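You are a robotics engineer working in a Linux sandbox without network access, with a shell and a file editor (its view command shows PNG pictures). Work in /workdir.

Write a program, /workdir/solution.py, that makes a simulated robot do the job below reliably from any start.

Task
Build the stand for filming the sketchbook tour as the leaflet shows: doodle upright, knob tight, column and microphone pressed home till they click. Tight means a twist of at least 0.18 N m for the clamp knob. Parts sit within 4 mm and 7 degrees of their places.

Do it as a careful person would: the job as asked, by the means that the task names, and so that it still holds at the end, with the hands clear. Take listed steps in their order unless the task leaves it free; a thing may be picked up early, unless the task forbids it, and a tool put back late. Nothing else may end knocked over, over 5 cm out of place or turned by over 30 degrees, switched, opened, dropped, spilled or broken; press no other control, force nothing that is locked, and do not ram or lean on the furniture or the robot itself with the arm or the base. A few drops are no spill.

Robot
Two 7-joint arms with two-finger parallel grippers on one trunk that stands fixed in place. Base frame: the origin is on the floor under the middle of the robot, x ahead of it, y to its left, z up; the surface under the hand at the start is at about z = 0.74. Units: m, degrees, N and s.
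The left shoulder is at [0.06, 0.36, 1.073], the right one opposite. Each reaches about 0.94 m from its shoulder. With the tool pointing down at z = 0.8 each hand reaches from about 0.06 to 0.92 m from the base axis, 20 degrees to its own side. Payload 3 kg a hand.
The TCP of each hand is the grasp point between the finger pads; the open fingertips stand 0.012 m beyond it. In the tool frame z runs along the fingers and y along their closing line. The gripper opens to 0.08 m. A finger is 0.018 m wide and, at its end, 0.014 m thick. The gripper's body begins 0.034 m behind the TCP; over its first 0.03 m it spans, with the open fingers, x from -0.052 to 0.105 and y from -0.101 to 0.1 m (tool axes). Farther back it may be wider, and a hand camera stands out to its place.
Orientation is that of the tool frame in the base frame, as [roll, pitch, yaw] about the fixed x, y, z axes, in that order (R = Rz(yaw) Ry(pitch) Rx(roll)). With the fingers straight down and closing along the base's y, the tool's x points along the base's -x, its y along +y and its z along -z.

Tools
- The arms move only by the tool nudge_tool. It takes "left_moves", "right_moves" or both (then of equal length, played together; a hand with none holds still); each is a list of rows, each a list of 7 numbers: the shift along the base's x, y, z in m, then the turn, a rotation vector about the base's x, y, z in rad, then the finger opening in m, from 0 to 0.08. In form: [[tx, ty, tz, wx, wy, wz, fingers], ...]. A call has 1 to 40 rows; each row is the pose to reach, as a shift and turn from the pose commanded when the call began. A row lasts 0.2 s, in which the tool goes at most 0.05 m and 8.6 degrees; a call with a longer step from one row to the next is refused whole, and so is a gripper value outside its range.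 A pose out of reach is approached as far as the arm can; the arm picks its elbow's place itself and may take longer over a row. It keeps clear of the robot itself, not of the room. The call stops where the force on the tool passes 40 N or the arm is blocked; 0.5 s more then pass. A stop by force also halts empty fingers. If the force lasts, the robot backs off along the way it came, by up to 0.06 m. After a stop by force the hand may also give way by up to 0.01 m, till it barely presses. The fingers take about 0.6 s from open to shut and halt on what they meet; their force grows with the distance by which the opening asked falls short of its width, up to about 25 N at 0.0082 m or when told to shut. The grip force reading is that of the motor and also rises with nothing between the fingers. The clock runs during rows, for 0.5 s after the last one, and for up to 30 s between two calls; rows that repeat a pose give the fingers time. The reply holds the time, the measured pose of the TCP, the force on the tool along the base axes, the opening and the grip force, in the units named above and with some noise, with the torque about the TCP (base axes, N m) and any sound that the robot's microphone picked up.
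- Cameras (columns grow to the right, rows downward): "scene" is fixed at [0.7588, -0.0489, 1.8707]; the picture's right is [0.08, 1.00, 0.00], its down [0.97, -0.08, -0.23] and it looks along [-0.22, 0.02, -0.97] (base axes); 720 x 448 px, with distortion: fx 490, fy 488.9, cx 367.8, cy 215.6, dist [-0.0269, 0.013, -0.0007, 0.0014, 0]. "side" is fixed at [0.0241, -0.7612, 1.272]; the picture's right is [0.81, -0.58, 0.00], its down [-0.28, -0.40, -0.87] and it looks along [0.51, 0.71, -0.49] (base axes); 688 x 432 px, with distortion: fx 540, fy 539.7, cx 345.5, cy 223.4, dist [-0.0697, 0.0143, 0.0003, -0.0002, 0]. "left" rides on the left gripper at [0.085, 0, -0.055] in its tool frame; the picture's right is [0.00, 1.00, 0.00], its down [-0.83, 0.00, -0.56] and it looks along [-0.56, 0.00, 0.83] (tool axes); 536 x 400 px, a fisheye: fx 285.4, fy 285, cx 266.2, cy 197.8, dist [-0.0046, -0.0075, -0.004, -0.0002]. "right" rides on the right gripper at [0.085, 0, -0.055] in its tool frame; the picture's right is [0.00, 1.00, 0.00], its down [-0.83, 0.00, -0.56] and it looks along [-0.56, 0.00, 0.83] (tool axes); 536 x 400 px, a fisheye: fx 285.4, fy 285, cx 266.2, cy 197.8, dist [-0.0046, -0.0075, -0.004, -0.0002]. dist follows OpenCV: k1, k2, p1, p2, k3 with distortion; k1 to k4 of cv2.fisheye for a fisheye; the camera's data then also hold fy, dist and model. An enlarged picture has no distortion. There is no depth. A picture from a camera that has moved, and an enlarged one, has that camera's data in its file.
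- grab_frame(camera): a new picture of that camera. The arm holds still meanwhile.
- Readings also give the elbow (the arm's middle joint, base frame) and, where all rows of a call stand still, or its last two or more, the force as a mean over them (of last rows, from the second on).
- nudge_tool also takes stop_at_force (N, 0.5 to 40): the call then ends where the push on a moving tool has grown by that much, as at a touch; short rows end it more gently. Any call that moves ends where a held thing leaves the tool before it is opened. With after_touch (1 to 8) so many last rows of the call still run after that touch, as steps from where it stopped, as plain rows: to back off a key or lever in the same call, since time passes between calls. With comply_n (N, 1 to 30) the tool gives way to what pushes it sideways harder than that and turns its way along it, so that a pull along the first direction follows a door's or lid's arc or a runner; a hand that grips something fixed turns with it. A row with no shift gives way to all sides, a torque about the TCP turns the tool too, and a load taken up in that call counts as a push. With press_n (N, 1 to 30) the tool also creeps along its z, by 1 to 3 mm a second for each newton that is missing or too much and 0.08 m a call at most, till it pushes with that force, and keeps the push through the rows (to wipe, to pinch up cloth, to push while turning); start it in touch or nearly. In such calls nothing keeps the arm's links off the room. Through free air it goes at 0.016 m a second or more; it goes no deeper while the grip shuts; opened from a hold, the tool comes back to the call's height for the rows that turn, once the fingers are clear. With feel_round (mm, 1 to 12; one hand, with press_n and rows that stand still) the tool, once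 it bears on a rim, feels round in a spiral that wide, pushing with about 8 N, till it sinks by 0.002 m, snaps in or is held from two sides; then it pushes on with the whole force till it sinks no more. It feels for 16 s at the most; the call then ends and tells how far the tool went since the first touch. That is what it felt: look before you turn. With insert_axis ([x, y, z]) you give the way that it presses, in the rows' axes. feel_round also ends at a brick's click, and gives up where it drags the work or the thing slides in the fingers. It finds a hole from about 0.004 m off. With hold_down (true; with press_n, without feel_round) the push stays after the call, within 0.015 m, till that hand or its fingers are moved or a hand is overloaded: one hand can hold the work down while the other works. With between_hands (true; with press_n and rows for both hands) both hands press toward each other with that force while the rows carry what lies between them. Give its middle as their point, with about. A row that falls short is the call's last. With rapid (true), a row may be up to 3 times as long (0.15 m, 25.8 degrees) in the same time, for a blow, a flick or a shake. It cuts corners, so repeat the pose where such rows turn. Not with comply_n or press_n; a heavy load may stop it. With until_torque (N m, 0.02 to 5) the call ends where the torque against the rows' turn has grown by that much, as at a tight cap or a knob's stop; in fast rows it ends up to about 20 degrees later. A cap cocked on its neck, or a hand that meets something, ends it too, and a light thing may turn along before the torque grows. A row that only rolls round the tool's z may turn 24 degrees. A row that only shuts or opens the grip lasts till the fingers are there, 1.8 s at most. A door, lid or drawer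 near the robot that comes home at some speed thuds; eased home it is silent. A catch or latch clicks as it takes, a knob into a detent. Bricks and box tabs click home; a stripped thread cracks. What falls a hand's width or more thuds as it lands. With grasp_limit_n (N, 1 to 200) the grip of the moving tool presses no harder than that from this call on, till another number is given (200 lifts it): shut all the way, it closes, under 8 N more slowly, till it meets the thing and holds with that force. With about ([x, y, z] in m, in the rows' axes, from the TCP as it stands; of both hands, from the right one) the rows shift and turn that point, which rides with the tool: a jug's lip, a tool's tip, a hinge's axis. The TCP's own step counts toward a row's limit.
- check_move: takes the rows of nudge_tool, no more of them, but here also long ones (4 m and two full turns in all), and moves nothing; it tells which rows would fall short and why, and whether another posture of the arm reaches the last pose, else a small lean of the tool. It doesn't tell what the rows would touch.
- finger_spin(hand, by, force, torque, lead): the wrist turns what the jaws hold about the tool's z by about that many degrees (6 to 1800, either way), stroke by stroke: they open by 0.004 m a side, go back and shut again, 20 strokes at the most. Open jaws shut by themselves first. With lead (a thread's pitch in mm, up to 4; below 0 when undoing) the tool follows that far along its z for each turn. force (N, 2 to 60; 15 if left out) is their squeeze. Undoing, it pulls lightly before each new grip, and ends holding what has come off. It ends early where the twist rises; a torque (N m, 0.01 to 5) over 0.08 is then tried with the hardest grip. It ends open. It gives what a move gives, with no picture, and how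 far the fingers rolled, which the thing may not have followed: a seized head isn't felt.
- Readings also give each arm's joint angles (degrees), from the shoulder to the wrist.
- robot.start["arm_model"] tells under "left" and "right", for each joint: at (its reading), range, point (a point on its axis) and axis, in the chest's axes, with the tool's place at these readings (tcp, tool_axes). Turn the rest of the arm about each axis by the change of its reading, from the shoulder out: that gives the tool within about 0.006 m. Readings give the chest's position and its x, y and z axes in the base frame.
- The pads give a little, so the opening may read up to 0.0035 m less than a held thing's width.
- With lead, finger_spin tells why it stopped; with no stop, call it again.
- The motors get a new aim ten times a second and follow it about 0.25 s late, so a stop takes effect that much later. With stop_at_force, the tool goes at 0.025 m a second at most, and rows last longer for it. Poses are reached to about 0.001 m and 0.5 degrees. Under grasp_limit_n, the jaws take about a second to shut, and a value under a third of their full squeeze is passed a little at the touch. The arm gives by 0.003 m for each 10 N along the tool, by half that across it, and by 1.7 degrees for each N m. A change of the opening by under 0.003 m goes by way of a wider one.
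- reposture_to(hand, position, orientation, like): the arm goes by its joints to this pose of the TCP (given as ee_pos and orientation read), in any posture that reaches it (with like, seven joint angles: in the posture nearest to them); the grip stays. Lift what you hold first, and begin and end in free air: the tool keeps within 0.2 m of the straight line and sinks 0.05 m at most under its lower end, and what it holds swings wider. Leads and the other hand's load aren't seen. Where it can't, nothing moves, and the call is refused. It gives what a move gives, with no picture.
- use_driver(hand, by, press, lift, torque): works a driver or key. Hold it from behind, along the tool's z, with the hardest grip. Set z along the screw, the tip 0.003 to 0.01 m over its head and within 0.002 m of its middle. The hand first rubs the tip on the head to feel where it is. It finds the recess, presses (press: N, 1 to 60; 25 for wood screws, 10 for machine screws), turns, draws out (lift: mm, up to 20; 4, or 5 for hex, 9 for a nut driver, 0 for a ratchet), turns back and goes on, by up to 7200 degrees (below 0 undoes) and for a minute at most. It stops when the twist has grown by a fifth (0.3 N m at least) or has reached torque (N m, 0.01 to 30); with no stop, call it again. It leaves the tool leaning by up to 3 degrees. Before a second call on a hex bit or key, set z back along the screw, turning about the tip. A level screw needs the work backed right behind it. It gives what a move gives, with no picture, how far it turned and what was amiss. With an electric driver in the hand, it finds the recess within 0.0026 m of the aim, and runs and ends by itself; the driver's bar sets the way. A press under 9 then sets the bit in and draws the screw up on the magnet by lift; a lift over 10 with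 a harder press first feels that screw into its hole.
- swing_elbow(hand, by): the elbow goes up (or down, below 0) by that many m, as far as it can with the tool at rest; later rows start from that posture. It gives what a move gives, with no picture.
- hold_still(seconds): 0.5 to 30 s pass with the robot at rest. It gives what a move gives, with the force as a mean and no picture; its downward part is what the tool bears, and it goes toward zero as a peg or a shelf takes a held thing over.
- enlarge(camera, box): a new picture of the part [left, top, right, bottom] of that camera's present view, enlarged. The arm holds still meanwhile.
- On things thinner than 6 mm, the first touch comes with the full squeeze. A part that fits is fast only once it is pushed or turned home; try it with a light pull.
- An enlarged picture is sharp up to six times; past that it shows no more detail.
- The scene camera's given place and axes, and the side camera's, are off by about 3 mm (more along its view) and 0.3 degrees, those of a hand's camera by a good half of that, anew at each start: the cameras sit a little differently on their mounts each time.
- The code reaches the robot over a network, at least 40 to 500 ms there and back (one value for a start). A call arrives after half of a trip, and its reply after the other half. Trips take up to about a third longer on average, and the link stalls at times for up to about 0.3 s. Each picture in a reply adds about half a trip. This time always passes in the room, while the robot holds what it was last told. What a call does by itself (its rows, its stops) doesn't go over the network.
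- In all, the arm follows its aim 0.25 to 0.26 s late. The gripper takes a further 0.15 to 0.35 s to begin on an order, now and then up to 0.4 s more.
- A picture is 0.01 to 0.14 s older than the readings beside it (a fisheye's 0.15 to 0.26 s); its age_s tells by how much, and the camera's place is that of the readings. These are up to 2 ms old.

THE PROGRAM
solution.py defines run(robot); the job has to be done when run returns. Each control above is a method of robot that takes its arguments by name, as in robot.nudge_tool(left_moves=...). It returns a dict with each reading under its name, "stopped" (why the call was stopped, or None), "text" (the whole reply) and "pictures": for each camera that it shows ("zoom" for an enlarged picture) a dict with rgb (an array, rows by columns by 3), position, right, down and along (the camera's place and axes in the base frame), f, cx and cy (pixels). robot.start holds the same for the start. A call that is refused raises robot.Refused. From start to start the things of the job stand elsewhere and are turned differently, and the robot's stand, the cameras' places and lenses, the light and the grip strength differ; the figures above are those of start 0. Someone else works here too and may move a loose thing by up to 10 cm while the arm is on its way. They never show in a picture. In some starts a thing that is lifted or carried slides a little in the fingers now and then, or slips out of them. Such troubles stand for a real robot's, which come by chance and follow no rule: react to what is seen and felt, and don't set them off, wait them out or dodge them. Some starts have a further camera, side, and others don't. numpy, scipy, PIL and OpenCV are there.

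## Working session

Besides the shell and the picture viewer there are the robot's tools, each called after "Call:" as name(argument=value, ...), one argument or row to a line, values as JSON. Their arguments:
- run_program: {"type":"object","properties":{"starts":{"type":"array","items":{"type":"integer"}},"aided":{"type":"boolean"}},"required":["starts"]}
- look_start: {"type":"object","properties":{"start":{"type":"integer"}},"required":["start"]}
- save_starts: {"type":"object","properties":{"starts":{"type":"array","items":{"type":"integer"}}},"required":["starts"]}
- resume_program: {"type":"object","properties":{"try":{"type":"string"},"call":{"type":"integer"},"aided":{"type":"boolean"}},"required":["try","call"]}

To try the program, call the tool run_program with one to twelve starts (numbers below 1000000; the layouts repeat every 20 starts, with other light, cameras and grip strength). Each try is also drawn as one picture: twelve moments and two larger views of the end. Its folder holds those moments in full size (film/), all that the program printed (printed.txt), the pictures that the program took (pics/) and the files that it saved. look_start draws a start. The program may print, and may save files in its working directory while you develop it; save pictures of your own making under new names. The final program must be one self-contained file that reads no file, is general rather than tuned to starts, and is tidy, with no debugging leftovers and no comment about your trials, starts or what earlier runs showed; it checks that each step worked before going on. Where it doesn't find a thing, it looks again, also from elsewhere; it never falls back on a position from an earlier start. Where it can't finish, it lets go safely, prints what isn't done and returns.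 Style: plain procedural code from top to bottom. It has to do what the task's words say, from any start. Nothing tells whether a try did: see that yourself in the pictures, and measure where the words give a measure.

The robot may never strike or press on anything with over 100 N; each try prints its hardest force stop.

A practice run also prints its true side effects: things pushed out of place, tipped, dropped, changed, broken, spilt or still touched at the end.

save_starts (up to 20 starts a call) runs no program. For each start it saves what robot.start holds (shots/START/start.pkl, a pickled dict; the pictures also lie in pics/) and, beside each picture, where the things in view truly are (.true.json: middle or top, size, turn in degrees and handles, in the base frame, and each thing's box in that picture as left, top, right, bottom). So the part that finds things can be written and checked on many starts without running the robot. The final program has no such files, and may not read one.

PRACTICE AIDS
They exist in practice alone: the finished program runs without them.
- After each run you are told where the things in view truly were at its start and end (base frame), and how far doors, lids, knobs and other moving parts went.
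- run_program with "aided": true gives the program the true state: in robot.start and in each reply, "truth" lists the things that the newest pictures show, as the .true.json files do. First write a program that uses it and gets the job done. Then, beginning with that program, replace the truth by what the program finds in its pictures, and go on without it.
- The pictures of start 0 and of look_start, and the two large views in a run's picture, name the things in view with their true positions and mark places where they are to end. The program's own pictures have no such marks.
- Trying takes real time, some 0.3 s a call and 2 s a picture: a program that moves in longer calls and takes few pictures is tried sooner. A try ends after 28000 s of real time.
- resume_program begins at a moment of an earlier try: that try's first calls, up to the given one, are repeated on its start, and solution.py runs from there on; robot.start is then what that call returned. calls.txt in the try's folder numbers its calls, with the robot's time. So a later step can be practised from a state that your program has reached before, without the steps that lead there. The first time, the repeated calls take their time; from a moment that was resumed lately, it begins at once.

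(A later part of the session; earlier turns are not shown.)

```bash
cd /workdir; cat dev/p6_job.py
```

```text
# ---------------------------------------------------------------- picking up

def replan(job, plan):
    """The plan brought up to date with what has been seen since."""
    goals = [seat(job, plan.name) if plan.onto_stand else plan.goal]
    fresh = plan_move(job, plan.name, goals, plan.onto_stand, plan)
    if fresh is None or fresh.cost > plan.cost + 4:
        fresh = plan_fitting(job, plan.name) if plan.onto_stand else plan_move(job, plan.name, goals, False)
    if fresh is None:
        raise Setback('no grip takes the %s' % plan.name)
    return fresh


def side_look(job, plan):
    """A view of a part from beside the way that the hand will take to it."""
    start = tool(job, plan.hand)[:3, 3]
    beside = [plan.pick @ pose((x, y, -z)) for z in (0.11, 0.15) for x, y in [(0, 0.08), (0, -0.08), (0.06, 0), (-0.05, 0)]]
    beside[:2] = sorted(beside[:2], key=lambda T: np.linalg.norm(T[:3, 3] - start))
    view = view_from(job, plan.hand, beside + [backed(plan.pick, 0.11)],
                     outline_points(plan.name, job.where[plan.name], 45 * MM))
    if view is None:
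        job.shunned.append(sign_of(plan.hand, plan.pick))
        raise Setback('there is no room to look at the %s' % plan.name)
    return view


def pick_up(job, plan):
    """Measures a part from two sides and shuts the fingers on it."""
    name = plan.name
    views = [side_look(job, plan)]
    for _ in range(3):
        if not recognise(job, views, name):
            raise Setback('the %s is not where it was' % name)
        if len(views) == 1:
            refresh_neighbours(job, views[0], name)
        plan = replan(job, plan)
        hand = plan.hand
        job.opening[hand] = plan.opening
        if len(views) > 1 and arrived(job, hand, backed(plan.pick, HOVER), 12 * MM, 10):
            break
        travel(job, hand, backed(plan.pick, HOVER))
        views.append(hand_view(job, hand, outline_points(name, job.where[name], 10 * MM)))
    else:
        raise Setback('no grip on the %s holds good' % name)
    set_fingers(job, hand, plan.opening)
    settle(job, hand, backed(plan.pick, HOVER - 0.025))
    if feel(job, hand, plan.pick) and not arrived(job, hand, plan.pick, 2 * MM, 2):
        job.shunned.append(sign_of(hand, plan.pick))
        raise Setback('the fingers met something on their way to the %s' % name)
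    view = hand_view(job, hand, outline_points(name, job.where[name], 6 * MM))
    score, T = best_fit([view], name, [job.where[name]], (2, 2, 1, 1, 1, 3), FINE)
    if score < 0.8 * SURE:
        raise Setback('the %s is no longer between the fingers' % name)
    set_fingers(job, hand, 0)
    if abs(job.readings[hand + '_opening'] - plan.width + MM) > 3.5 * MM:
        job.shunned.append(sign_of(hand, plan.pick))
        raise Setback('the fingers did not close on the %s' % name)
    now = tool(job, hand)
    off = inverse(now) @ plan.pick
    plan.grip = pose(off[:3, 3] * [1, 0, 1], np.degrees(turn_between(np.eye(4), off)) * [0, 1, 0]) @ plan.grip
    job.held = plan
    del job.where[name]
    _, score, T = measure_grip(job, (1, 0.6, 0.3, 0.5, 1, 0.5))
    if score > SURE:
        plan.grip = inverse(now) @ T


def depth_in_seat(job):
    """How far the held part has gone into or onto what it is to sit on; None if it is not over its place."""
    name = job.held.name
    if SEATS[name][0] in job.fitted:
        x, y, z = (inverse(seat(job, name)) @ tool(job, job.held.hand) @ job.held.grip)[:3, 3]
        if np.hypot(x, y) < 8 * MM:
            return SEATS[name][2] * MM - z
    return None


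def lift(job, rise):
    """Raises the held part straight up, and at least clear of its place if it is there."""
    hand, depth = job.held.hand, depth_in_seat(job)
    if depth is not None:
        rise = max(rise, depth + 15 * MM)
    if rise > MM and feel(job, hand, shifted(tool(job, hand), rise * UP), 12):
        name = job.held.name
        let_go(job)
        raise Setback('the %s does not come free' % name)


# ---------------------------------------------------------------- putting down

def bring(job, goal, height):
    """The tool pose that holds the part so high over a pose."""
    return shifted(goal, height * UP) @ inverse(job.held.grip)


def height_over(job, goal):
    return (tool(job, job.held.hand) @ job.held.grip)[2, 3] - goal[2, 3]


def let_go(job):
    """Opens the fingers a little and draws them back."""
    held, job.held = job.held, None
    job.where[held.name] = tool(job, held.hand) @ held.grip
    set_fingers(job, held.hand, min(WIDE, held.width + 7 * MM))
    if feel(job, held.hand, backed(tool(job, held.hand), 0.04)):
        raise Setback('the fingers caught on the %s' % held.name)


def hover_over(job, goal, height):
    """Carries the held part to so high over a pose. Tells whether it is then seen to be there."""
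    for _ in range(3):
        travel(job, job.held.hand, bring(job, goal, height))
        if check_grip(job) and arrived(job, job.held.hand, bring(job, goal, height), 8 * MM, 5):
            return True
    return False


def put_down(job, goal):
    """Sets the held part down on the table or a board."""
    hover_over(job, goal, 0.05)
    if not feel(job, job.held.hand, bring(job, goal, 0.02), 4):
        feel(job, job.held.hand, bring(job, goal, -8 * MM), 3, 2 * MM)
    let_go(job)


def put_aside(job):
    """Sets the held part down on a free spot that suits the grip it is in, or else just as it is held."""
    held = job.held
    as_held = tuple(np.degrees(turn_between(np.eye(4), tool(job, held.hand) @ held.grip)))
    for turn in turns_to_rest_in(held.name) + [as_held]:
        goals = [T for place in free_places(job, held.name, turn, 0, HANDS[held.hand]) for T in twins(held.name, place)]
        for fall in (0, 3 * MM, 8 * MM, 20 * MM) if goals else ():
            places, near = shifted(np.array(goals), fall * UP) @ inverse(held.grip), surroundings(job, held.name, goals)
            best = cheapest(strain(held.hand, places, 92),
                            lambda k: rate_place(job, held.hand, places[k], held.width, *near, 0.03), 22)[1]
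            if best is not None:
                return put_down(job, shifted(goals[best], fall * UP))
    raise Setback('there is no room to put the %s down' % held.name)


# ---------------------------------------------------------------- fitting

CLICKING = ('column', 'microphone')
FASTENED = CLICKING + ('knob',)
TIGHT = 0.3
PITCH = 1.0
PLAY = {'book': 1.2, 'rest': 1.8, 'knob': 1.8, 'microphone': 1.8}


def refit_parent(job, hand, name):
    """Measures what a part is to sit on, with the hand that brings it; where that is hidden, the base."""
    parent, _, entry = SEATS[name]
    reach = max(0.04, MODELS[name]['radius']) if parent != 'base' else 0.09
    looks = [(parent, carry(seat(job, name), entry * MM * UP + reach * AROUND)),
             ('base', outline_points('base', job.where['base']))]
    for thing, points in looks:
        view, start = hand_view(job, hand, points), job.where[thing]
        score, T = best_fit([view], thing, [start], (0.4, 0.4, 0.15, 0.02, 0.02, 0.02), FINE)
        moved_score, moved = best_fit([view], thing, [start], (4, 4, 0.15, 0.02, 0.02, 2))
        if moved_score > max(score + 0.08, 0.42):
            score, T = moved_score, moved
        if score > SURE:
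            if thing == 'column':
                T = shifted(start, T[:3, 3] - start[:3, 3])
            if thing in ('base', 'column') or distance(start, T) > 2.5 * MM:
                return move_stand(job, T @ inverse(start) @ job.where['base'])
            job.where[thing] = T
            return
    raise Setback('the stand is not where it was')


def press(job, force, rows, **options):
    """Pushes the held part straight down with a force."""
    hand = job.held.hand
    play(job, hand, [tool(job, hand)] * rows, press_n=force, insert_axis=[0, 0, -1], **options)


def lower(job, goal, until):
    """Lowers the held part by touch while it yields. Tells whether it got down to a height."""
    hand = job.held.hand
    for _ in range(5):
        before = height_over(job, goal)
        feel(job, hand, shifted(tool(job, hand), (job.held.fall - before - 2 * MM) * UP), 7, 4 * MM if before > 0.04 else 2 * MM)
        if height_over(job, goal) < until:
            return True
        if before - height_over(job, goal) < 0.5 * MM:
            break
    return False


def slip_in(job, goal, until):
    """Lowers the held part into its place. Where it meets a rim, it is lifted a little and tried to each side."""
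    name, hand = job.held.name, job.held.hand
    step = PLAY.get(name, 2.5) * MM
    offsets = [far * step * np.array([np.cos(a), np.sin(a), 0])
               for far, first in [(1, 0), (1.8, 30)] for a in np.radians(first + np.array([0, 180, 60, 240, 120, 300]))]
    for offset in offsets + [np.zeros(3)]:
        if lower(job, goal, until):
            return True
        height = height_over(job, goal)
        if height < (SEATS[name][2] - 16) * MM:
            break
        feel(job, hand, shifted(tool(job, hand), 2.5 * MM * UP), 12)
        feel(job, hand, bring(job, shifted(goal, offset), height + 2.5 * MM))
    press(job, 10, 10, feel_round=2)
    return height_over(job, goal) < until or lower(job, goal, until)


def click_home(job, goal):
    """Presses the held part down until it is heard to click or is all the way in."""
    job.sounds = ''
    if not slip_in(job, goal, 4.5 * MM):
        return False
    for force in (15, 22, 30):
        press(job, force, 8)
        if 'snap' in job.sounds or 'click' in job.sounds:
            return True
    return height_over(job, goal) < 1.2 * MM


def screw_tight(job, goal):
    """Sets the knob on the thread and turns it until the twist is well over what counts as tight.

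    A knob that binds while it still stands high is taken off again."""
    if not slip_in(job, goal, 8.7 * MM):
        return False
    hand = job.held.hand
    for _ in range(5):
        reply = call(job, 'finger_spin', hand=hand, by=1440, force=20, torque=TIGHT, lead=PITCH)
        if 'torque asked for' in str(reply['stopped']):
            if height_over(job, goal) < 3.5 * MM:
                return True
            call(job, 'finger_spin', hand=hand, by=-1440, force=40, lead=-PITCH)
            break
    let_go(job)
    raise Setback('the knob does not come tight')


def in_place(job, name):
    """Whether a part is on its seat; the ring light and the arm sag on the column until they are clamped."""
    T, goal = job.where[name], seat(job, name)
    off = nearest_twin(name, T, goal)[:3, 3] - goal[:3, 3]
    angle = degrees_between(T, goal) if name == 'book' else misfit(name, T, goal)[1]
    if name in SLEEVES:
        return np.linalg.norm(off[:2]) < 5 * MM and abs(off[2]) < 4 * MM and angle < 13
    return np.linalg.norm(off) < 3.5 * MM and angle < 5.5


def sits_well(job, hand, name):
    """Whether a part that was let go is seen in its place. It is noted where it is."""
    goal, released = seat(job, name), job.where[name]
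    points = outline_points(name, goal, 10 * MM)
    starts = [goal @ pose((0, 0, 0.2 * MM * sag), (0, -sag, 0)) for sag in ((0, 2.5, 5, 8) if name in SAGGING else (0,))]
    views = [hand_view(job, hand, points)]
    score, job.where[name] = best_fit(views, name, starts, (2, 2, 2, 2, 2, 5), FINE)
    if score < 0.5 or not in_place(job, name):
        views += views_round(job, hand, points, 0.17, [(-50, 0), (50, 0)])
        score, job.where[name] = best_fit(views, name, starts + [released, shifted(goal, 6 * MM * UP)], (4, 4, 4, 6, 6, 8))
    if score > SURE and not in_place(job, name):
        measure_stand(job, hand)
    return score > SURE and in_place(job, name)


def note_fitted(job, name):
    """Counts a part as one with the stand. Tightening the knob straightens what sagged."""
    job.fitted.append(name)
    for part in job.fitted[1:]:
        if part not in SAGGING or 'knob' in job.fitted:
            job.where[part] = seat(job, part)


def go_home(job, goal, attempt):
    """Takes the held part the last bit of its way. Tells whether it got there."""
    name = job.held.name
    if name in CLICKING:
        return click_home(job, goal)
    if name == 'knob':
        return screw_tight(job, goal)
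    return slip_in(job, goal, job.held.fall + (6 if name in SLEEVES else 2 + attempt) * MM)


def put_in_place(job):
    """Carries the held part to its place, gets it home, lets go and checks it."""
    name, hand = job.held.name, job.held.hand
    entry = SEATS[name][2] * MM
    started = name in FASTENED and (depth_in_seat(job) or 0) > 2 * MM
    for attempt in range(3):
        if attempt or not started:
            lift(job, 0 if attempt else 0.045)
            if not hover_over(job, seat(job, name), entry + 15 * MM):
                raise Setback('the %s has shifted too far in the fingers' % name)
            refit_parent(job, hand, name)
            settle(job, hand, bring(job, seat(job, name), entry + 4 * MM))
        if go_home(job, seat(job, name), attempt):
            break
    else:
        raise Setback('the %s does not go home' % name)
    let_go(job)
    if name not in FASTENED and not sits_well(job, hand, name):
        job.last_seen[name] = middle_of(name, seat(job, name))
        raise Setback('the %s does not sit in its place' % name)
    note_fitted(job, name)


def move_part(job, plan):
    if plan.onto_stand and plan.name == 'column':
        measure_stand(job, plan.hand)
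    pick_up(job, plan)
    if job.held.onto_stand:
        put_in_place(job)
    else:
        lift(job, 0.045)
        put_down(job, job.held.goal)


def free_hands(job):
    """Puts down what is held and draws the fingers back from whatever they are near."""
    if job.held:
        lift(job, 0)
        put_aside(job)
    for hand in HANDS:
        if hand not in job.parked:
            if job.opening[hand] == 0:
                set_fingers(job, hand, min(WIDE, job.readings[hand + '_opening'] + 8 * MM))
            if hand_gap(job, tool(job, hand), WIDE, obstacles(job)) < 20 * MM:
                feel(job, hand, backed(tool(job, hand), 0.06), 8)


def fit_part(job, name):
    """Gets one part into its place, taking stock and starting afresh after each setback."""
    doubtful = name if name in job.last_seen else None
    for _ in range(12):
        moving = doubtful or name
        try:
            if doubtful:
                free_hands(job)
                take_stock(job)
                find_again(job, doubtful)
                doubtful, moving = None, name
            if name not in FASTENED and in_place(job, name):
                return note_fitted(job, name)
            plan = (plan_clearing(job) if name == 'column' else None) or plan_fitting(job, name)
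            moving = plan.name
            move_part(job, plan)
        except Setback as setback:
            print('Setback:', setback)
            doubtful = moving
        if name in job.fitted:
            return
    raise Setback('the %s could not be fitted' % name)


# ---------------------------------------------------------------- the job

def begin(job):
    """Takes both hands out of the scene camera's way and finds the things."""
    for _ in range(5):
        try:
            for hand in HANDS:
                if hand not in job.parked:
                    move(job, hand, shifted(tool(job, hand), (-0.05, 0, 1.1 - tool(job, hand)[2, 3])))
                    park(job, hand)
            return survey(job)
        except Setback as setback:
            print('Setback:', setback)
    raise Setback('the things on the table are not to be made out')


def look_over(job):
    """Looks at the finished stand from two sides. Loose parts that are not seen in their places count as not fitted."""
    hand = nearer_hand(job.where['base'][:3, 3])
    measure_stand(job, hand)
    points = np.concatenate([outline_points(name, job.where[name]) for name in PARTS])
    views = list(views_round(job, hand, points, 0.26, [(-70, 15), (70, 15)]))
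    for name in ('battery', 'book', 'camera'):
        model, goal = MODELS[name], seat(job, name)
        if any(unblocked(view, model, goal, model['skin']).mean() > 0.15 for view in views):
            score, job.where[name] = best_fit(views, name, [goal], (1.5, 1.5, 1.5, 1.5, 1.5, 3), FINE)
            if score < 0.25 or not in_place(job, name):
                job.fitted.remove(name)
                job.last_seen[name] = middle_of(name, goal)


def build(job):
    """Fits all parts in the leaflet's order, and once more any that the last look does not find in place."""
    for inspected in (False, True):
        for name in PARTS:
            if name not in job.fitted:
                fit_part(job, name)
        if not inspected:
            look_over(job)


def withdraw(job):
    """Sets down whatever is held and takes both hands clear."""
    for _ in range(3):
        try:
            free_hands(job)
            for hand in HANDS:
                park(job, hand)
            return
        except Setback as setback:
            print('Setback:', setback)


def run(robot):
    job = SimpleNamespace(robot=robot, readings=dict(robot.start), sounds='', table=0.74, table_top=None, where={},
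                          last_seen={}, fitted=['base'], cleared=[], held=None, clutter=np.zeros((0, 3)), parked=set(),
                          shunned=[], arms={hand: read_arm(robot.start, hand) for hand in HANDS},
                          opening={hand: WIDE for hand in HANDS}, gain={hand: np.ones(3) for hand in HANDS},
                          mount={camera: np.eye(4) for camera in ('left', 'right', 'scene')})
    try:
        begin(job)
        build(job)
    except Setback as setback:
        print('Giving up:', setback)
    withdraw(job)
    missing = [name for name in PARTS if name not in job.fitted]
    print('Not fitted: ' + ', '.join(missing) if missing else 'The stand is built.')
```

```bash
cd /workdir; cat dev/dbg.py; cat ed.py; cat lg.sh; cat dev/t_state.py; ls dev runs
```

```text
# ---- development hooks (not part of the final program)
import pickle, time, traceback, os
np.set_printoptions(suppress=True, precision=2, linewidth=200)
cv2.setNumThreads(1)
_LOG = {}
def log(*a):
    if 'f' not in _LOG: _LOG['f'] = open('log.txt', 'a')
    print(*a, file=_LOG['f'], flush=True)
_call, _best_fit, _plan_move, _run, _hand_view = call, best_fit, plan_move, run, hand_view
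_NAMES = {'base':'filming stand base','battery':'battery pack','rest':'book rest','book':'open doodle book','column':'square column','long spacer':'long spacer','ring light':'ring light','short spacer':'short spacer','arm':'camera arm','knob':'clamp knob','microphone':'microphone','camera':'small camera'}
def call(job, control, **a):
    _LOG['job'] = job
    r = _call(job, control, **a)
    _LOG['n'] = _LOG.get('n', 0) + 1
    if 'truth' in r: _LOG.setdefault('truth', {}).update({t['name']: t for t in r['truth']})
    if control not in ('enlarge', 'check_move'):
        h = a.get('hand') or ('left' if 'left_moves' in a else 'right')
        extra = {k: v for k, v in a.items() if 'moves' not in k and k not in ('hand',)}
        odd = {k: v for k, v in r.items() if not k.startswith(('left_', 'right_', 'chest', 'left j', 'right j')) and k not in ('text', 'time', 'pictures', 'truth') and v}
        log('  #%d t%.1f' % (_LOG['n'], r.get('time', 0)), control[:5], h[0], len(a.get(h + '_moves', [])), extra or '', (unfold(h, tool(job, h)) * [1e3, 1e3, 1e3, 1, 1, 1]).round(1), 'F', r[h + '_wrist_force'], 'o', r[h + '_opening'], 'q', np.round(r[h + '_joint angles']).astype(int), str(odd).replace('the force on the tool changed by as much as was asked; the commanded pose now lies', 'touch') if odd else '')
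    elif control == 'check_move' and 'fall short' in r['text']: log('  check:', r['text'][:200])
    return r
def _overlay(view, items, r=10):
    im = np.ascontiguousarray((255 * np.clip(view['rgb'] / 255, 0, 1) ** 0.8).astype(np.uint8))
    for model, T in items:
        idx, out = visible_edges(view, model, T)
        for p, o in zip(project(view, carry(T, model['points'][idx])), out): cv2.circle(im, (int(p[0] * 16), int(p[1] * 16)), r, (255, 0, 255) if o else (0, 255, 255), -1, cv2.LINE_AA, 4)
    return im[..., ::-1]
def hand_view(job, hand, points):
    v = _hand_view(job, hand, points); v['n'] = _LOG['n']; v['tool'] = tool(job, hand); v['opening'] = job.readings[hand + '_opening']
    names = {id(m): k for k, m in MODELS.items()}
    os.makedirs('v', exist_ok=True)
    pickle.dump(dict(v, rgb=cv2.imencode('.jpg', np.clip(v['rgb'] / job.gain[hand], 0, 255).round().astype(np.uint8), [1, 97])[1], gain=job.gain[hand], slopes={}, blockers=[(names[id(m)], T) for m, T in v['blockers'] if id(m) in names]), open('v/%03d.pkl' % v['n'], 'wb'))
    return v
def best_fit(views, name, starts, spread, *a, **k):
    t = time.process_time(); score, T = _best_fit(views, name, starts, spread, *a, **k)
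    who = traceback.extract_stack()[-2].name; m = MODELS[name]['middle']; tr = _LOG.get('truth', {}).get(_NAMES.get(name))
    ax = k.get('axes', a[1] if len(a) > 1 else np.eye(3))
    log('fit', who, name, 'v', [v.get('n') for v in views], 'x%d' % len(starts), 'score %.2f' % score, 'moved', ax.T @ (carry(T, m) - carry(starts[0], m)) / MM, ax.T @ np.degrees(turn_between(starts[0], T)), 'err', ((carry(T, m) - tr['centre']) / MM).round(1) if tr else '', '%.1fs' % (time.process_time() - t))
    if who != 'refresh_neighbours' and 'n' in views[-1]:
        cv2.imwrite('v/%03d_%s_%s.jpg' % (views[-1]['n'], who, name.replace(' ', '')), _overlay(views[-1], [(MODELS[name], T)]))
        pickle.dump(dict(name=name, views=[v['n'] for v in views], starts=starts, T=T, score=score, who=who, spread=spread, axes=ax), open('v/%03d_%s_%s.fit' % (views[-1]['n'], who, name.replace(' ', '')), 'wb'))
    return score, T
def plan_move(job, name, *a, **k):
    t = time.process_time(); p = _plan_move(job, name, *a, **k)
    log('plan', name, p and (p.hand, 'stand' if p.onto_stand else 'ASIDE', 'cost %.1f' % p.cost, 'tcp', (inverse(p.grip)[:3, 3] / MM).round(1), 'pick', unfold(p.hand, p.pick)[3:].round(), 'place', unfold(p.hand, p.goal @ inverse(p.grip))[3:].round(), 'fall', p.fall / MM), '%.1fs' % (time.process_time() - t))
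    return p
def _save(job, tag):
    pickle.dump(({k: v for k, v in vars(job).items() if k not in ('robot', 'readings')}, {k: dict(p, rgb=np.zeros(p['rgb'].shape[:2] + (0,))) for k, p in job.robot.start['pictures'].items()}, _LOG['n'], {k: v for k, v in job.readings.items() if k not in ('pictures', 'truth', 'arm_model')}), open('state_%03d_%s.pkl' % (_LOG['n'], tag.replace(' ', '')), 'wb'))
_fit_part, _put_in_place, _begin, _height_over, _scene_view, _sightings = fit_part, put_in_place, begin, height_over, scene_view, sightings
def fit_part(job, name):
    if job.held and RESUME: put_in_place(job); return
    _save(job, name); log('=====', name, 'at call', _LOG['n'], 'cpu %.0f' % time.process_time())
    return _fit_part(job, name)
def put_in_place(job):
    _save(job, 'held' + job.held.name)
    return _put_in_place(job)
_note_fitted = note_fitted
def note_fitted(job, name):
    r = _note_fitted(job, name)
    tr = _LOG.get('truth')
    if tr:
        t = lambda n: tr[_NAMES[n]]
        B = pose(np.array(t('base')['centre']) - MODELS['base']['middle'] * UP, (0, 0, t('base').get('yaw', t('base').get('turn', 0)) + 90)); W = {'base': B}
        for n in job.fitted[1:]: W[n] = W[SEATS[n][0]] @ pose(np.array(SEATS[n][1]) * MM)
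        if len(job.fitted) == 2: log('truth', t('base'))
        log('TRUE', 'base', t('base')['centre'], t('base').get('yaw'), '; '.join('%s %s %s' % (n[:4], ((t(n)['centre'] - middle_of(n, W[n])) / MM).round(1), t(n).get('yaw')) for n in job.fitted[1:] if len(job.fitted) == 12 or n in job.fitted[-1:] + ['column']))
    return r
def height_over(job, goal):
    h = _height_over(job, goal); D = inverse(goal) @ tool(job, job.held.hand) @ job.held.grip
    if _LOG.get('h') != _LOG['n']: log('   over', (D[:3, 3] / MM).round(1), np.degrees(turn_between(np.eye(4), D)).round(1))
    _LOG['h'] = _LOG['n']
    return h
def scene_view(job):
    v = _scene_view(job); os.makedirs('v', exist_ok=True)
    cv2.imwrite('v/%03d_scene.jpg' % _LOG['n'], np.clip(v['rgb'], 0, 255).astype(np.uint8)[..., ::-1], [1, 92])
    pickle.dump(dict(v, rgb=None, blockers=[]), open('v/%03d_scene.pkl' % _LOG['n'], 'wb'))
    return v
def sightings(view, name, *a, **k):
    t = time.process_time(); r = _sightings(view, name, *a, **k)
    log('sight', name, view.get('n', 'scene'), [('%.2f' % s, middle_of(name, T).round(3).tolist(), round(float(T[2, 2]), 1)) for s, T in r[:2]], '%.1fs' % (time.process_time() - t))
    return r
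class Cap(BaseException): pass
def _init(self, *a):
    Exception.__init__(self, *a); log('SETBACK', *a)
    _LOG.setdefault('sb', []).append(a[0])
    if 'job' in _LOG: _save(_LOG['job'], 'setback')
    if _LOG['sb'][-9:].count(a[0]) >= (6 if 'slipped' in a[0] else 4) or _LOG.get('n', 0) > 1300: raise Cap()
Setback.__init__ = _init
RESUME = None
def begin(job):
    if RESUME:
        state, pictures, _LOG['n'] = pickle.load(open(RESUME, 'rb'))[:3]; _LOG['job'] = job
        vars(job).update(state); job.robot.start['pictures'] = pictures
        return
    _begin(job)
    log('survey', {k: (T[:3, 3] / MM).round(1).tolist() for k, T in job.mount.items()}, job.gain, 'cpu %.0f' % time.process_time())
_read_arm = read_arm
def read_arm(start, hand):
    return None if RESUME else _read_arm(start, hand)
def run(robot):
    _LOG.clear()
    try: _run(robot)
    except Cap: print('CAPPED'); log('CAPPED')
    except Exception:
        log(traceback.format_exc()); print(traceback.format_exc()[-600:])
    log('cpu %.0f' % time.process_time())
def sub(f,a,b):
    f='/workdir/dev/'+f;s=open(f).read(); assert s.count(a)==1,(f,a,s.count(a)); open(f,'w').write(s.replace(a,b))
def func(f,name,new):
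    import re
    f='/workdir/dev/'+f;s=open(f).read();m=re.search(r'^def %s\(.*?(?=^\S|\Z)'%name,s,re.S|re.M)
    a=m.start();m2=re.search(r'\n\n\n|\Z',s[a:]);b=a+m2.start()
    end='\n' if b==len(s) else ''
    open(f,'w').write(s[:a]+new.strip('\n')+end+s[b:] if new.strip() else s[:a]+s[b+3:])
#!/bin/bash
# lg.sh RUN [grep-pattern] [width]: compact log
sed -e 's/ q \[[^]]*\]//; s/array(//g; s/np.float64//g; s/ \+/ /g; s/stop_at_force/saf/' -e "s/{'saf': \([0-9.]*\), 'comply_n': 30}/f\1/; s/'stopped': //; s/.stopped in row \([0-9]*\) ([a-z]* hand): touch on the row[^'\"]*'s[^\"]*\"/T\1/; s/nudge //; s/'insert_axis': \[0, 0, -1\]//; s/\[ /[/g; s/ \]/]/g; s/ [0-9.]*s$//" /workdir/runs/$1/log.txt | grep -E "${2:-.}" | cut -c1-${3:-190}
exec(open('/workdir/dev/refit.py').read())
for f in ('p3_robot','p4_find','p5_plan','p6_job'): exec(open(f'/workdir/dev/{f}.py').read())
def set_tool(job,hand,T,opening=None):
    job.readings[hand+'_ee_pos']=T[:3,3].copy();job.readings[hand+'_orientation']=Rotation.from_matrix(T[:3,:3]).as_euler('xyz',degrees=True)
    job.readings[hand+'_opening']=opening if opening is not None else 0.08
def load_state(path):
    st=pickle.load(open(path if path.startswith('/') else '/workdir/runs/'+path,'rb'))
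    job=SimpleNamespace(**st[0]);job.readings=st[3] if len(st)>3 else {}
    return job
def six(v): return tool_pose(np.array(v[:3])*MM,v[3],v[4:6])
def why(job,name,goals,top=4):
    start=job.where[name];exact,rough=surroundings(job,name,[start]);own=carry(start,MODELS[name]['shell'])
    at_place=surroundings(job,name,goals);costs,holds,widths=grips(name)
    ends=np.array([T for g in goals for T in equals(name,g)]);picks,places=np.array(equals(name,start))@holds[:,None],ends@holds[:,None]
    for hand in HANDS:
        pc,qc=strain(hand,picks,92),strain(hand,places,92);tot=costs+pc.min(1)+qc.min(1)
        for k in np.argsort(tot)[:top]:
            i,j=pc[k].argmin(),qc[k].argmin();o=min(WIDE,widths[k]+.008);B=gripper_boxes(o)
            g=lambda T,P,t:float(round(box_gap(job,T,*B,P,t)/MM,1))
            print(hand,k,round(tot[k],1),holds[k][:3,3]/MM,'pick',unfold(hand,picks[k,i]),[g(picks[k,i],P,t) for P,t in ((exact,True),(own,False),(rough,False))],arm_fits(job,hand,picks[k,i],rough),'place',unfold(hand,places[k,j]),[g(places[k,j],P,True) for P in at_place],arm_fits(job,hand,places[k,j],at_place[1]))
def last_state(run,tag='setback',k=-1): return load_state(sorted(glob.glob(f'/workdir/runs/{run}/state_*_{tag}.pkl'),key=lambda f:int(f.split('/')[-1].split('_')[1]))[k])
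dev:
col.py
dbg.py
dims.py
e1.py
e2.py
e3.py
e4.py
e5.py
e6.py
fitbase.py
fitdims.py
lib0.py
o2.py
off.py
ortho.py
p1_geom.py
p1b_parts.py
p2_see.py
p3_robot.py
p4_find.py
p5_plan.py
p6_job.py
refit.py
t_cal.py
t_plan.py
t_search.py
t_state.py
vw.py

runs:
001_start0
003_start0
004_start0
004_start4
005_start1
005_start12
005_start16
005_start18
005_start2
005_start5
005_start8
005_start9
006_start1
006_start4
007_start1
008_start1
009_start1
010_start1
011_start1
012_start1
013_start21
013_start22
013_start24
014_start21
014_start22
014_start24
015_start21
015_start23
015_start24
015_start25
016_start23
016_start24
016_start25
016_start26
016_start27
016_start30
016_start31
016_start33
```

```bash
cd /workdir; for r in runs/01[3-6]*; do echo "$r: $(grep -h SETBACK $r/log.txt | cut -c9-70 | uniq -c | tr -s ' ' | tr '\n' ';' | cut -c1-420) $(tail -1 $r/log.txt)"; done; cat dev/refit.py | head -40; cat dev/t_plan.py
```

```text
runs/013_start21:  1 the left camera does not make out the base; cpu 9
runs/013_start22:  1 the left camera does not make out the base; cpu 10
runs/013_start24:  1 the right camera does not make out the base; cpu 11
runs/014_start21:  1 no grip takes the column toward its place; 11 there is no clear way for the right arm; 1 the column could not be fitted; 3 there is no clear way for the right arm; cpu 253
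runs/014_start22:  1 the book does not sit in its place; 1 the long spacer is not where it was; cpu 217
runs/014_start24:  1 the long spacer is not where it was; 12 no grip takes the long spacer toward its place; 1 the long spacer could not be fitted; cpu 1815
runs/015_start21:  1 the long spacer slipped out of the fingers; 1 the ring light slipped out of the fingers; 2 the short spacer slipped out of the fingers; 1 the arm slipped out of the fingers; 1 no grip takes the arm toward its place; cpu 197
runs/015_start23:  1 there is no clear way for the left arm; 8 the long spacer does not go home; 1 the robot refused a call: it found no way there; nothing moved; 1 there is no clear way for the right arm; 11 there is no room to put the arm down; 1 the arm could not be fitted; 3 there is no room to put the arm down; cpu 150
runs/015_start24:  12 there is no clear way for the right arm; 1 the ring light could not be fitted; 3 there is no clear way for the right arm; cpu 82
runs/015_start25:  1 the battery is not where it was; 1 no grip takes the rest toward its place; 1 the rest slipped out of the fingers; 1 no grip takes the book toward its place; 1 the arm slipped out of the fingers; 11 the arm does not sit in its place; 1 the arm could not be fitted; cpu 329
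runs/016_start23:  1 the long spacer slipped out of the fingers; 1 the knob does not come tight; cpu 167
runs/016_start24:  2 the stand is not where it was; cpu 282
runs/016_start25:  1 no grip takes the book toward its place; 1 the stand is not where it was; 2 the column is not where it was; 1 the arm slipped out of the fingers; cpu 244
runs/016_start26:  4 no grip takes the rest toward its place; cpu 182
runs/016_start27:  1 the ring light slipped out of the fingers; cpu 155
runs/016_start30:  1 the long spacer is nowhere to be seen; 4 no grip takes the battery toward its place; cpu 868
runs/016_start31:  cpu 127
runs/016_start33:  1 the battery is no longer between the fingers; 1 the battery could not be fitted; cpu 750
exec(open('/workdir/dev/off.py').read())
cv2.setNumThreads(1)
np.set_printoptions(suppress=True,precision=2,linewidth=200)
def load(run,n):
    v=pickle.load(open(f'/workdir/runs/{run}/v/{n:03d}.pkl','rb'))
    v['rgb']=cv2.imdecode(v['rgb'],1).astype(np.float32)*np.float32(v['gain'])
    v['leeway']=2.5;v['named']=v['blockers'];v['blockers']=[(MODELS[k],T) for k,T in v['named']]+gripper_blockers(v)
    return v
def gripper_blockers(v):
    return [(gripper_model(v['opening']),v['tool'])] if 'gripper_model' in globals() else [(build_model([finger(s,v['opening']) for s in (1,-1)],20),v['tool'])]
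def loadfit(path):
    f=pickle.load(open(path,'rb'));run=path.split('/')[-3];f['V']=[load(run,n) for n in f['views']];return f
_V={}
def old_views(key):
    if not _V:
        V=pickle.load(open('/workdir/runs/004_start0/views.pkl','rb'));_V['V']=V;_V['m']={}
        for h in ('left','right'):
            W=[make_view(x[3],h) for x in V if x[0]=='base' and x[1]==h]
            B,_V['m'][h]=fit_with_camera(W,MODELS['base'],true_pose(0,'base',MODELS),(20,20,10,.1,.1,5))
    out=[]
    for x in _V['V']:
        if x[0] in key:
            v=make_view(x[3],x[1]);v['T']=v['T']@_V['m'][x[1]];out.append(v)
    return out
def refit(name,mk,D,groups,stiff={},reaches=(2,2,1.5,1.5,1,1,1,.7,.7,.7,.5,.5)):
    D=dict(D);D0=dict(D)
    def make(d): return mk(SimpleNamespace(**d))
    def verts(d): return np.concatenate([r.reshape(-1,3) for c,r in make(d)])
    def jac(m):
        V0=verts(D);ends=[]
        for p,t in zip(m['points'],unit(m['tangents'])):
            q=V0-p;s=q@t;off=np.linalg.norm(q-s[:,None]*t,axis=1)
            a=np.argmin(np.where((off<1e-7)&(s<0),-s,9));b=np.argmin(np.where((off<1e-7)&(s>0),s,9));ends.append((a,b,-s[a]/(s[b]-s[a])))
        a,b,w=np.array(ends).T;a=a.astype(int);b=b.astype(int);J=[]
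        for k in D:
            dv=(verts({**D,k:D[k]+1e-3})-V0)/1e-6;J.append(dv[a]*(1-w[:,None])+dv[b]*w[:,None])
        return np.array(J)
    G=[[[dict(v,blockers=[b for b in v['blockers'] if b[0] is not MODELS[name]]) for v in V],T,T.copy(),sp] for V,T,sp in groups]
    for reach in reaches:
        m=build_model(make(D),1.0);J=jac(m);n=len(D);pr=np.array([stiff.get(k,0.3) for k in D]);H=np.diag(pr);g=pr*np.array([D0[k]-D[k] for k in D])*MM;rs=[]
exec(open('/workdir/dev/off.py').read())
for f in ('p3_robot','p4_find','p5_plan'): exec(open(f'/workdir/dev/{f}.py').read())
np.set_printoptions(suppress=True,precision=1,linewidth=200)
def mkjob(s):
    st=pickle.load(open(f'/workdir/shots/{s}/start.pkl','rb'))
    job=SimpleNamespace(arms={h:read_arm(st,h) for h in HANDS},readings=st,table=0.74,fitted=['base'],held=None,clutter=np.zeros((0,3)),shunned=[],cleared=[])
    job.where={n:true_pose(s,n,MODELS) for n in MODELS if true_pose(s,n,MODELS) is not None}
    job.table_top=cv2.convexHull(np.float32(np.concatenate([carry(T,MODELS[n]['shell']) for n,T in job.where.items() if n!='leaflet'])[:,:2]))
    if 'leaflet' in job.where: job.where['leaflet']=job.where['leaflet']@pose(MODELS['leaflet']['middle']*[1,1,0])
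    else: job.where['leaflet']=job.where['base']@pose((0.27,0,0))
    return job
if __name__=='__main__':
  for s in map(int,sys.argv[1:]):
    job=mkjob(s);o=[]
    for n in PARTS:
        while n=='column':
            t=time.time();p=plan_clearing(job);o.append('CLEAR %s %.0fs'%(p and (p.name,round(p.cost,1)),time.time()-t))
            if not p: break
            job.where[p.name]=p.goal
        for _ in range(3):
            t=time.time()
            try: p=plan_fitting(job,n) if n in job.where else None
            except Setback: p=None
            if not p or p.cost>3.5 or time.time()-t>3 or not p.onto_stand or p.fall or _: o.append('%s:'%n[:5]+('%s%s %.1f z%.0f,x%.0f ln%.0f f%.0f'%('' if p.onto_stand else 'ASIDE ',p.hand[0],p.cost,inverse(p.grip)[2,3]/MM,inverse(p.grip)[0,3]/MM,lean_of(p.pick),p.fall/MM) if p else 'NONE' if n in job.where else '?')+' %.0fs'%(time.time()-t))
            if not p or p.onto_stand: break
            job.where[n]=p.goal
        job.where[n]=seat(job,n);job.fitted.append(n)
    print(s,' | '.join(o),flush=True)
```

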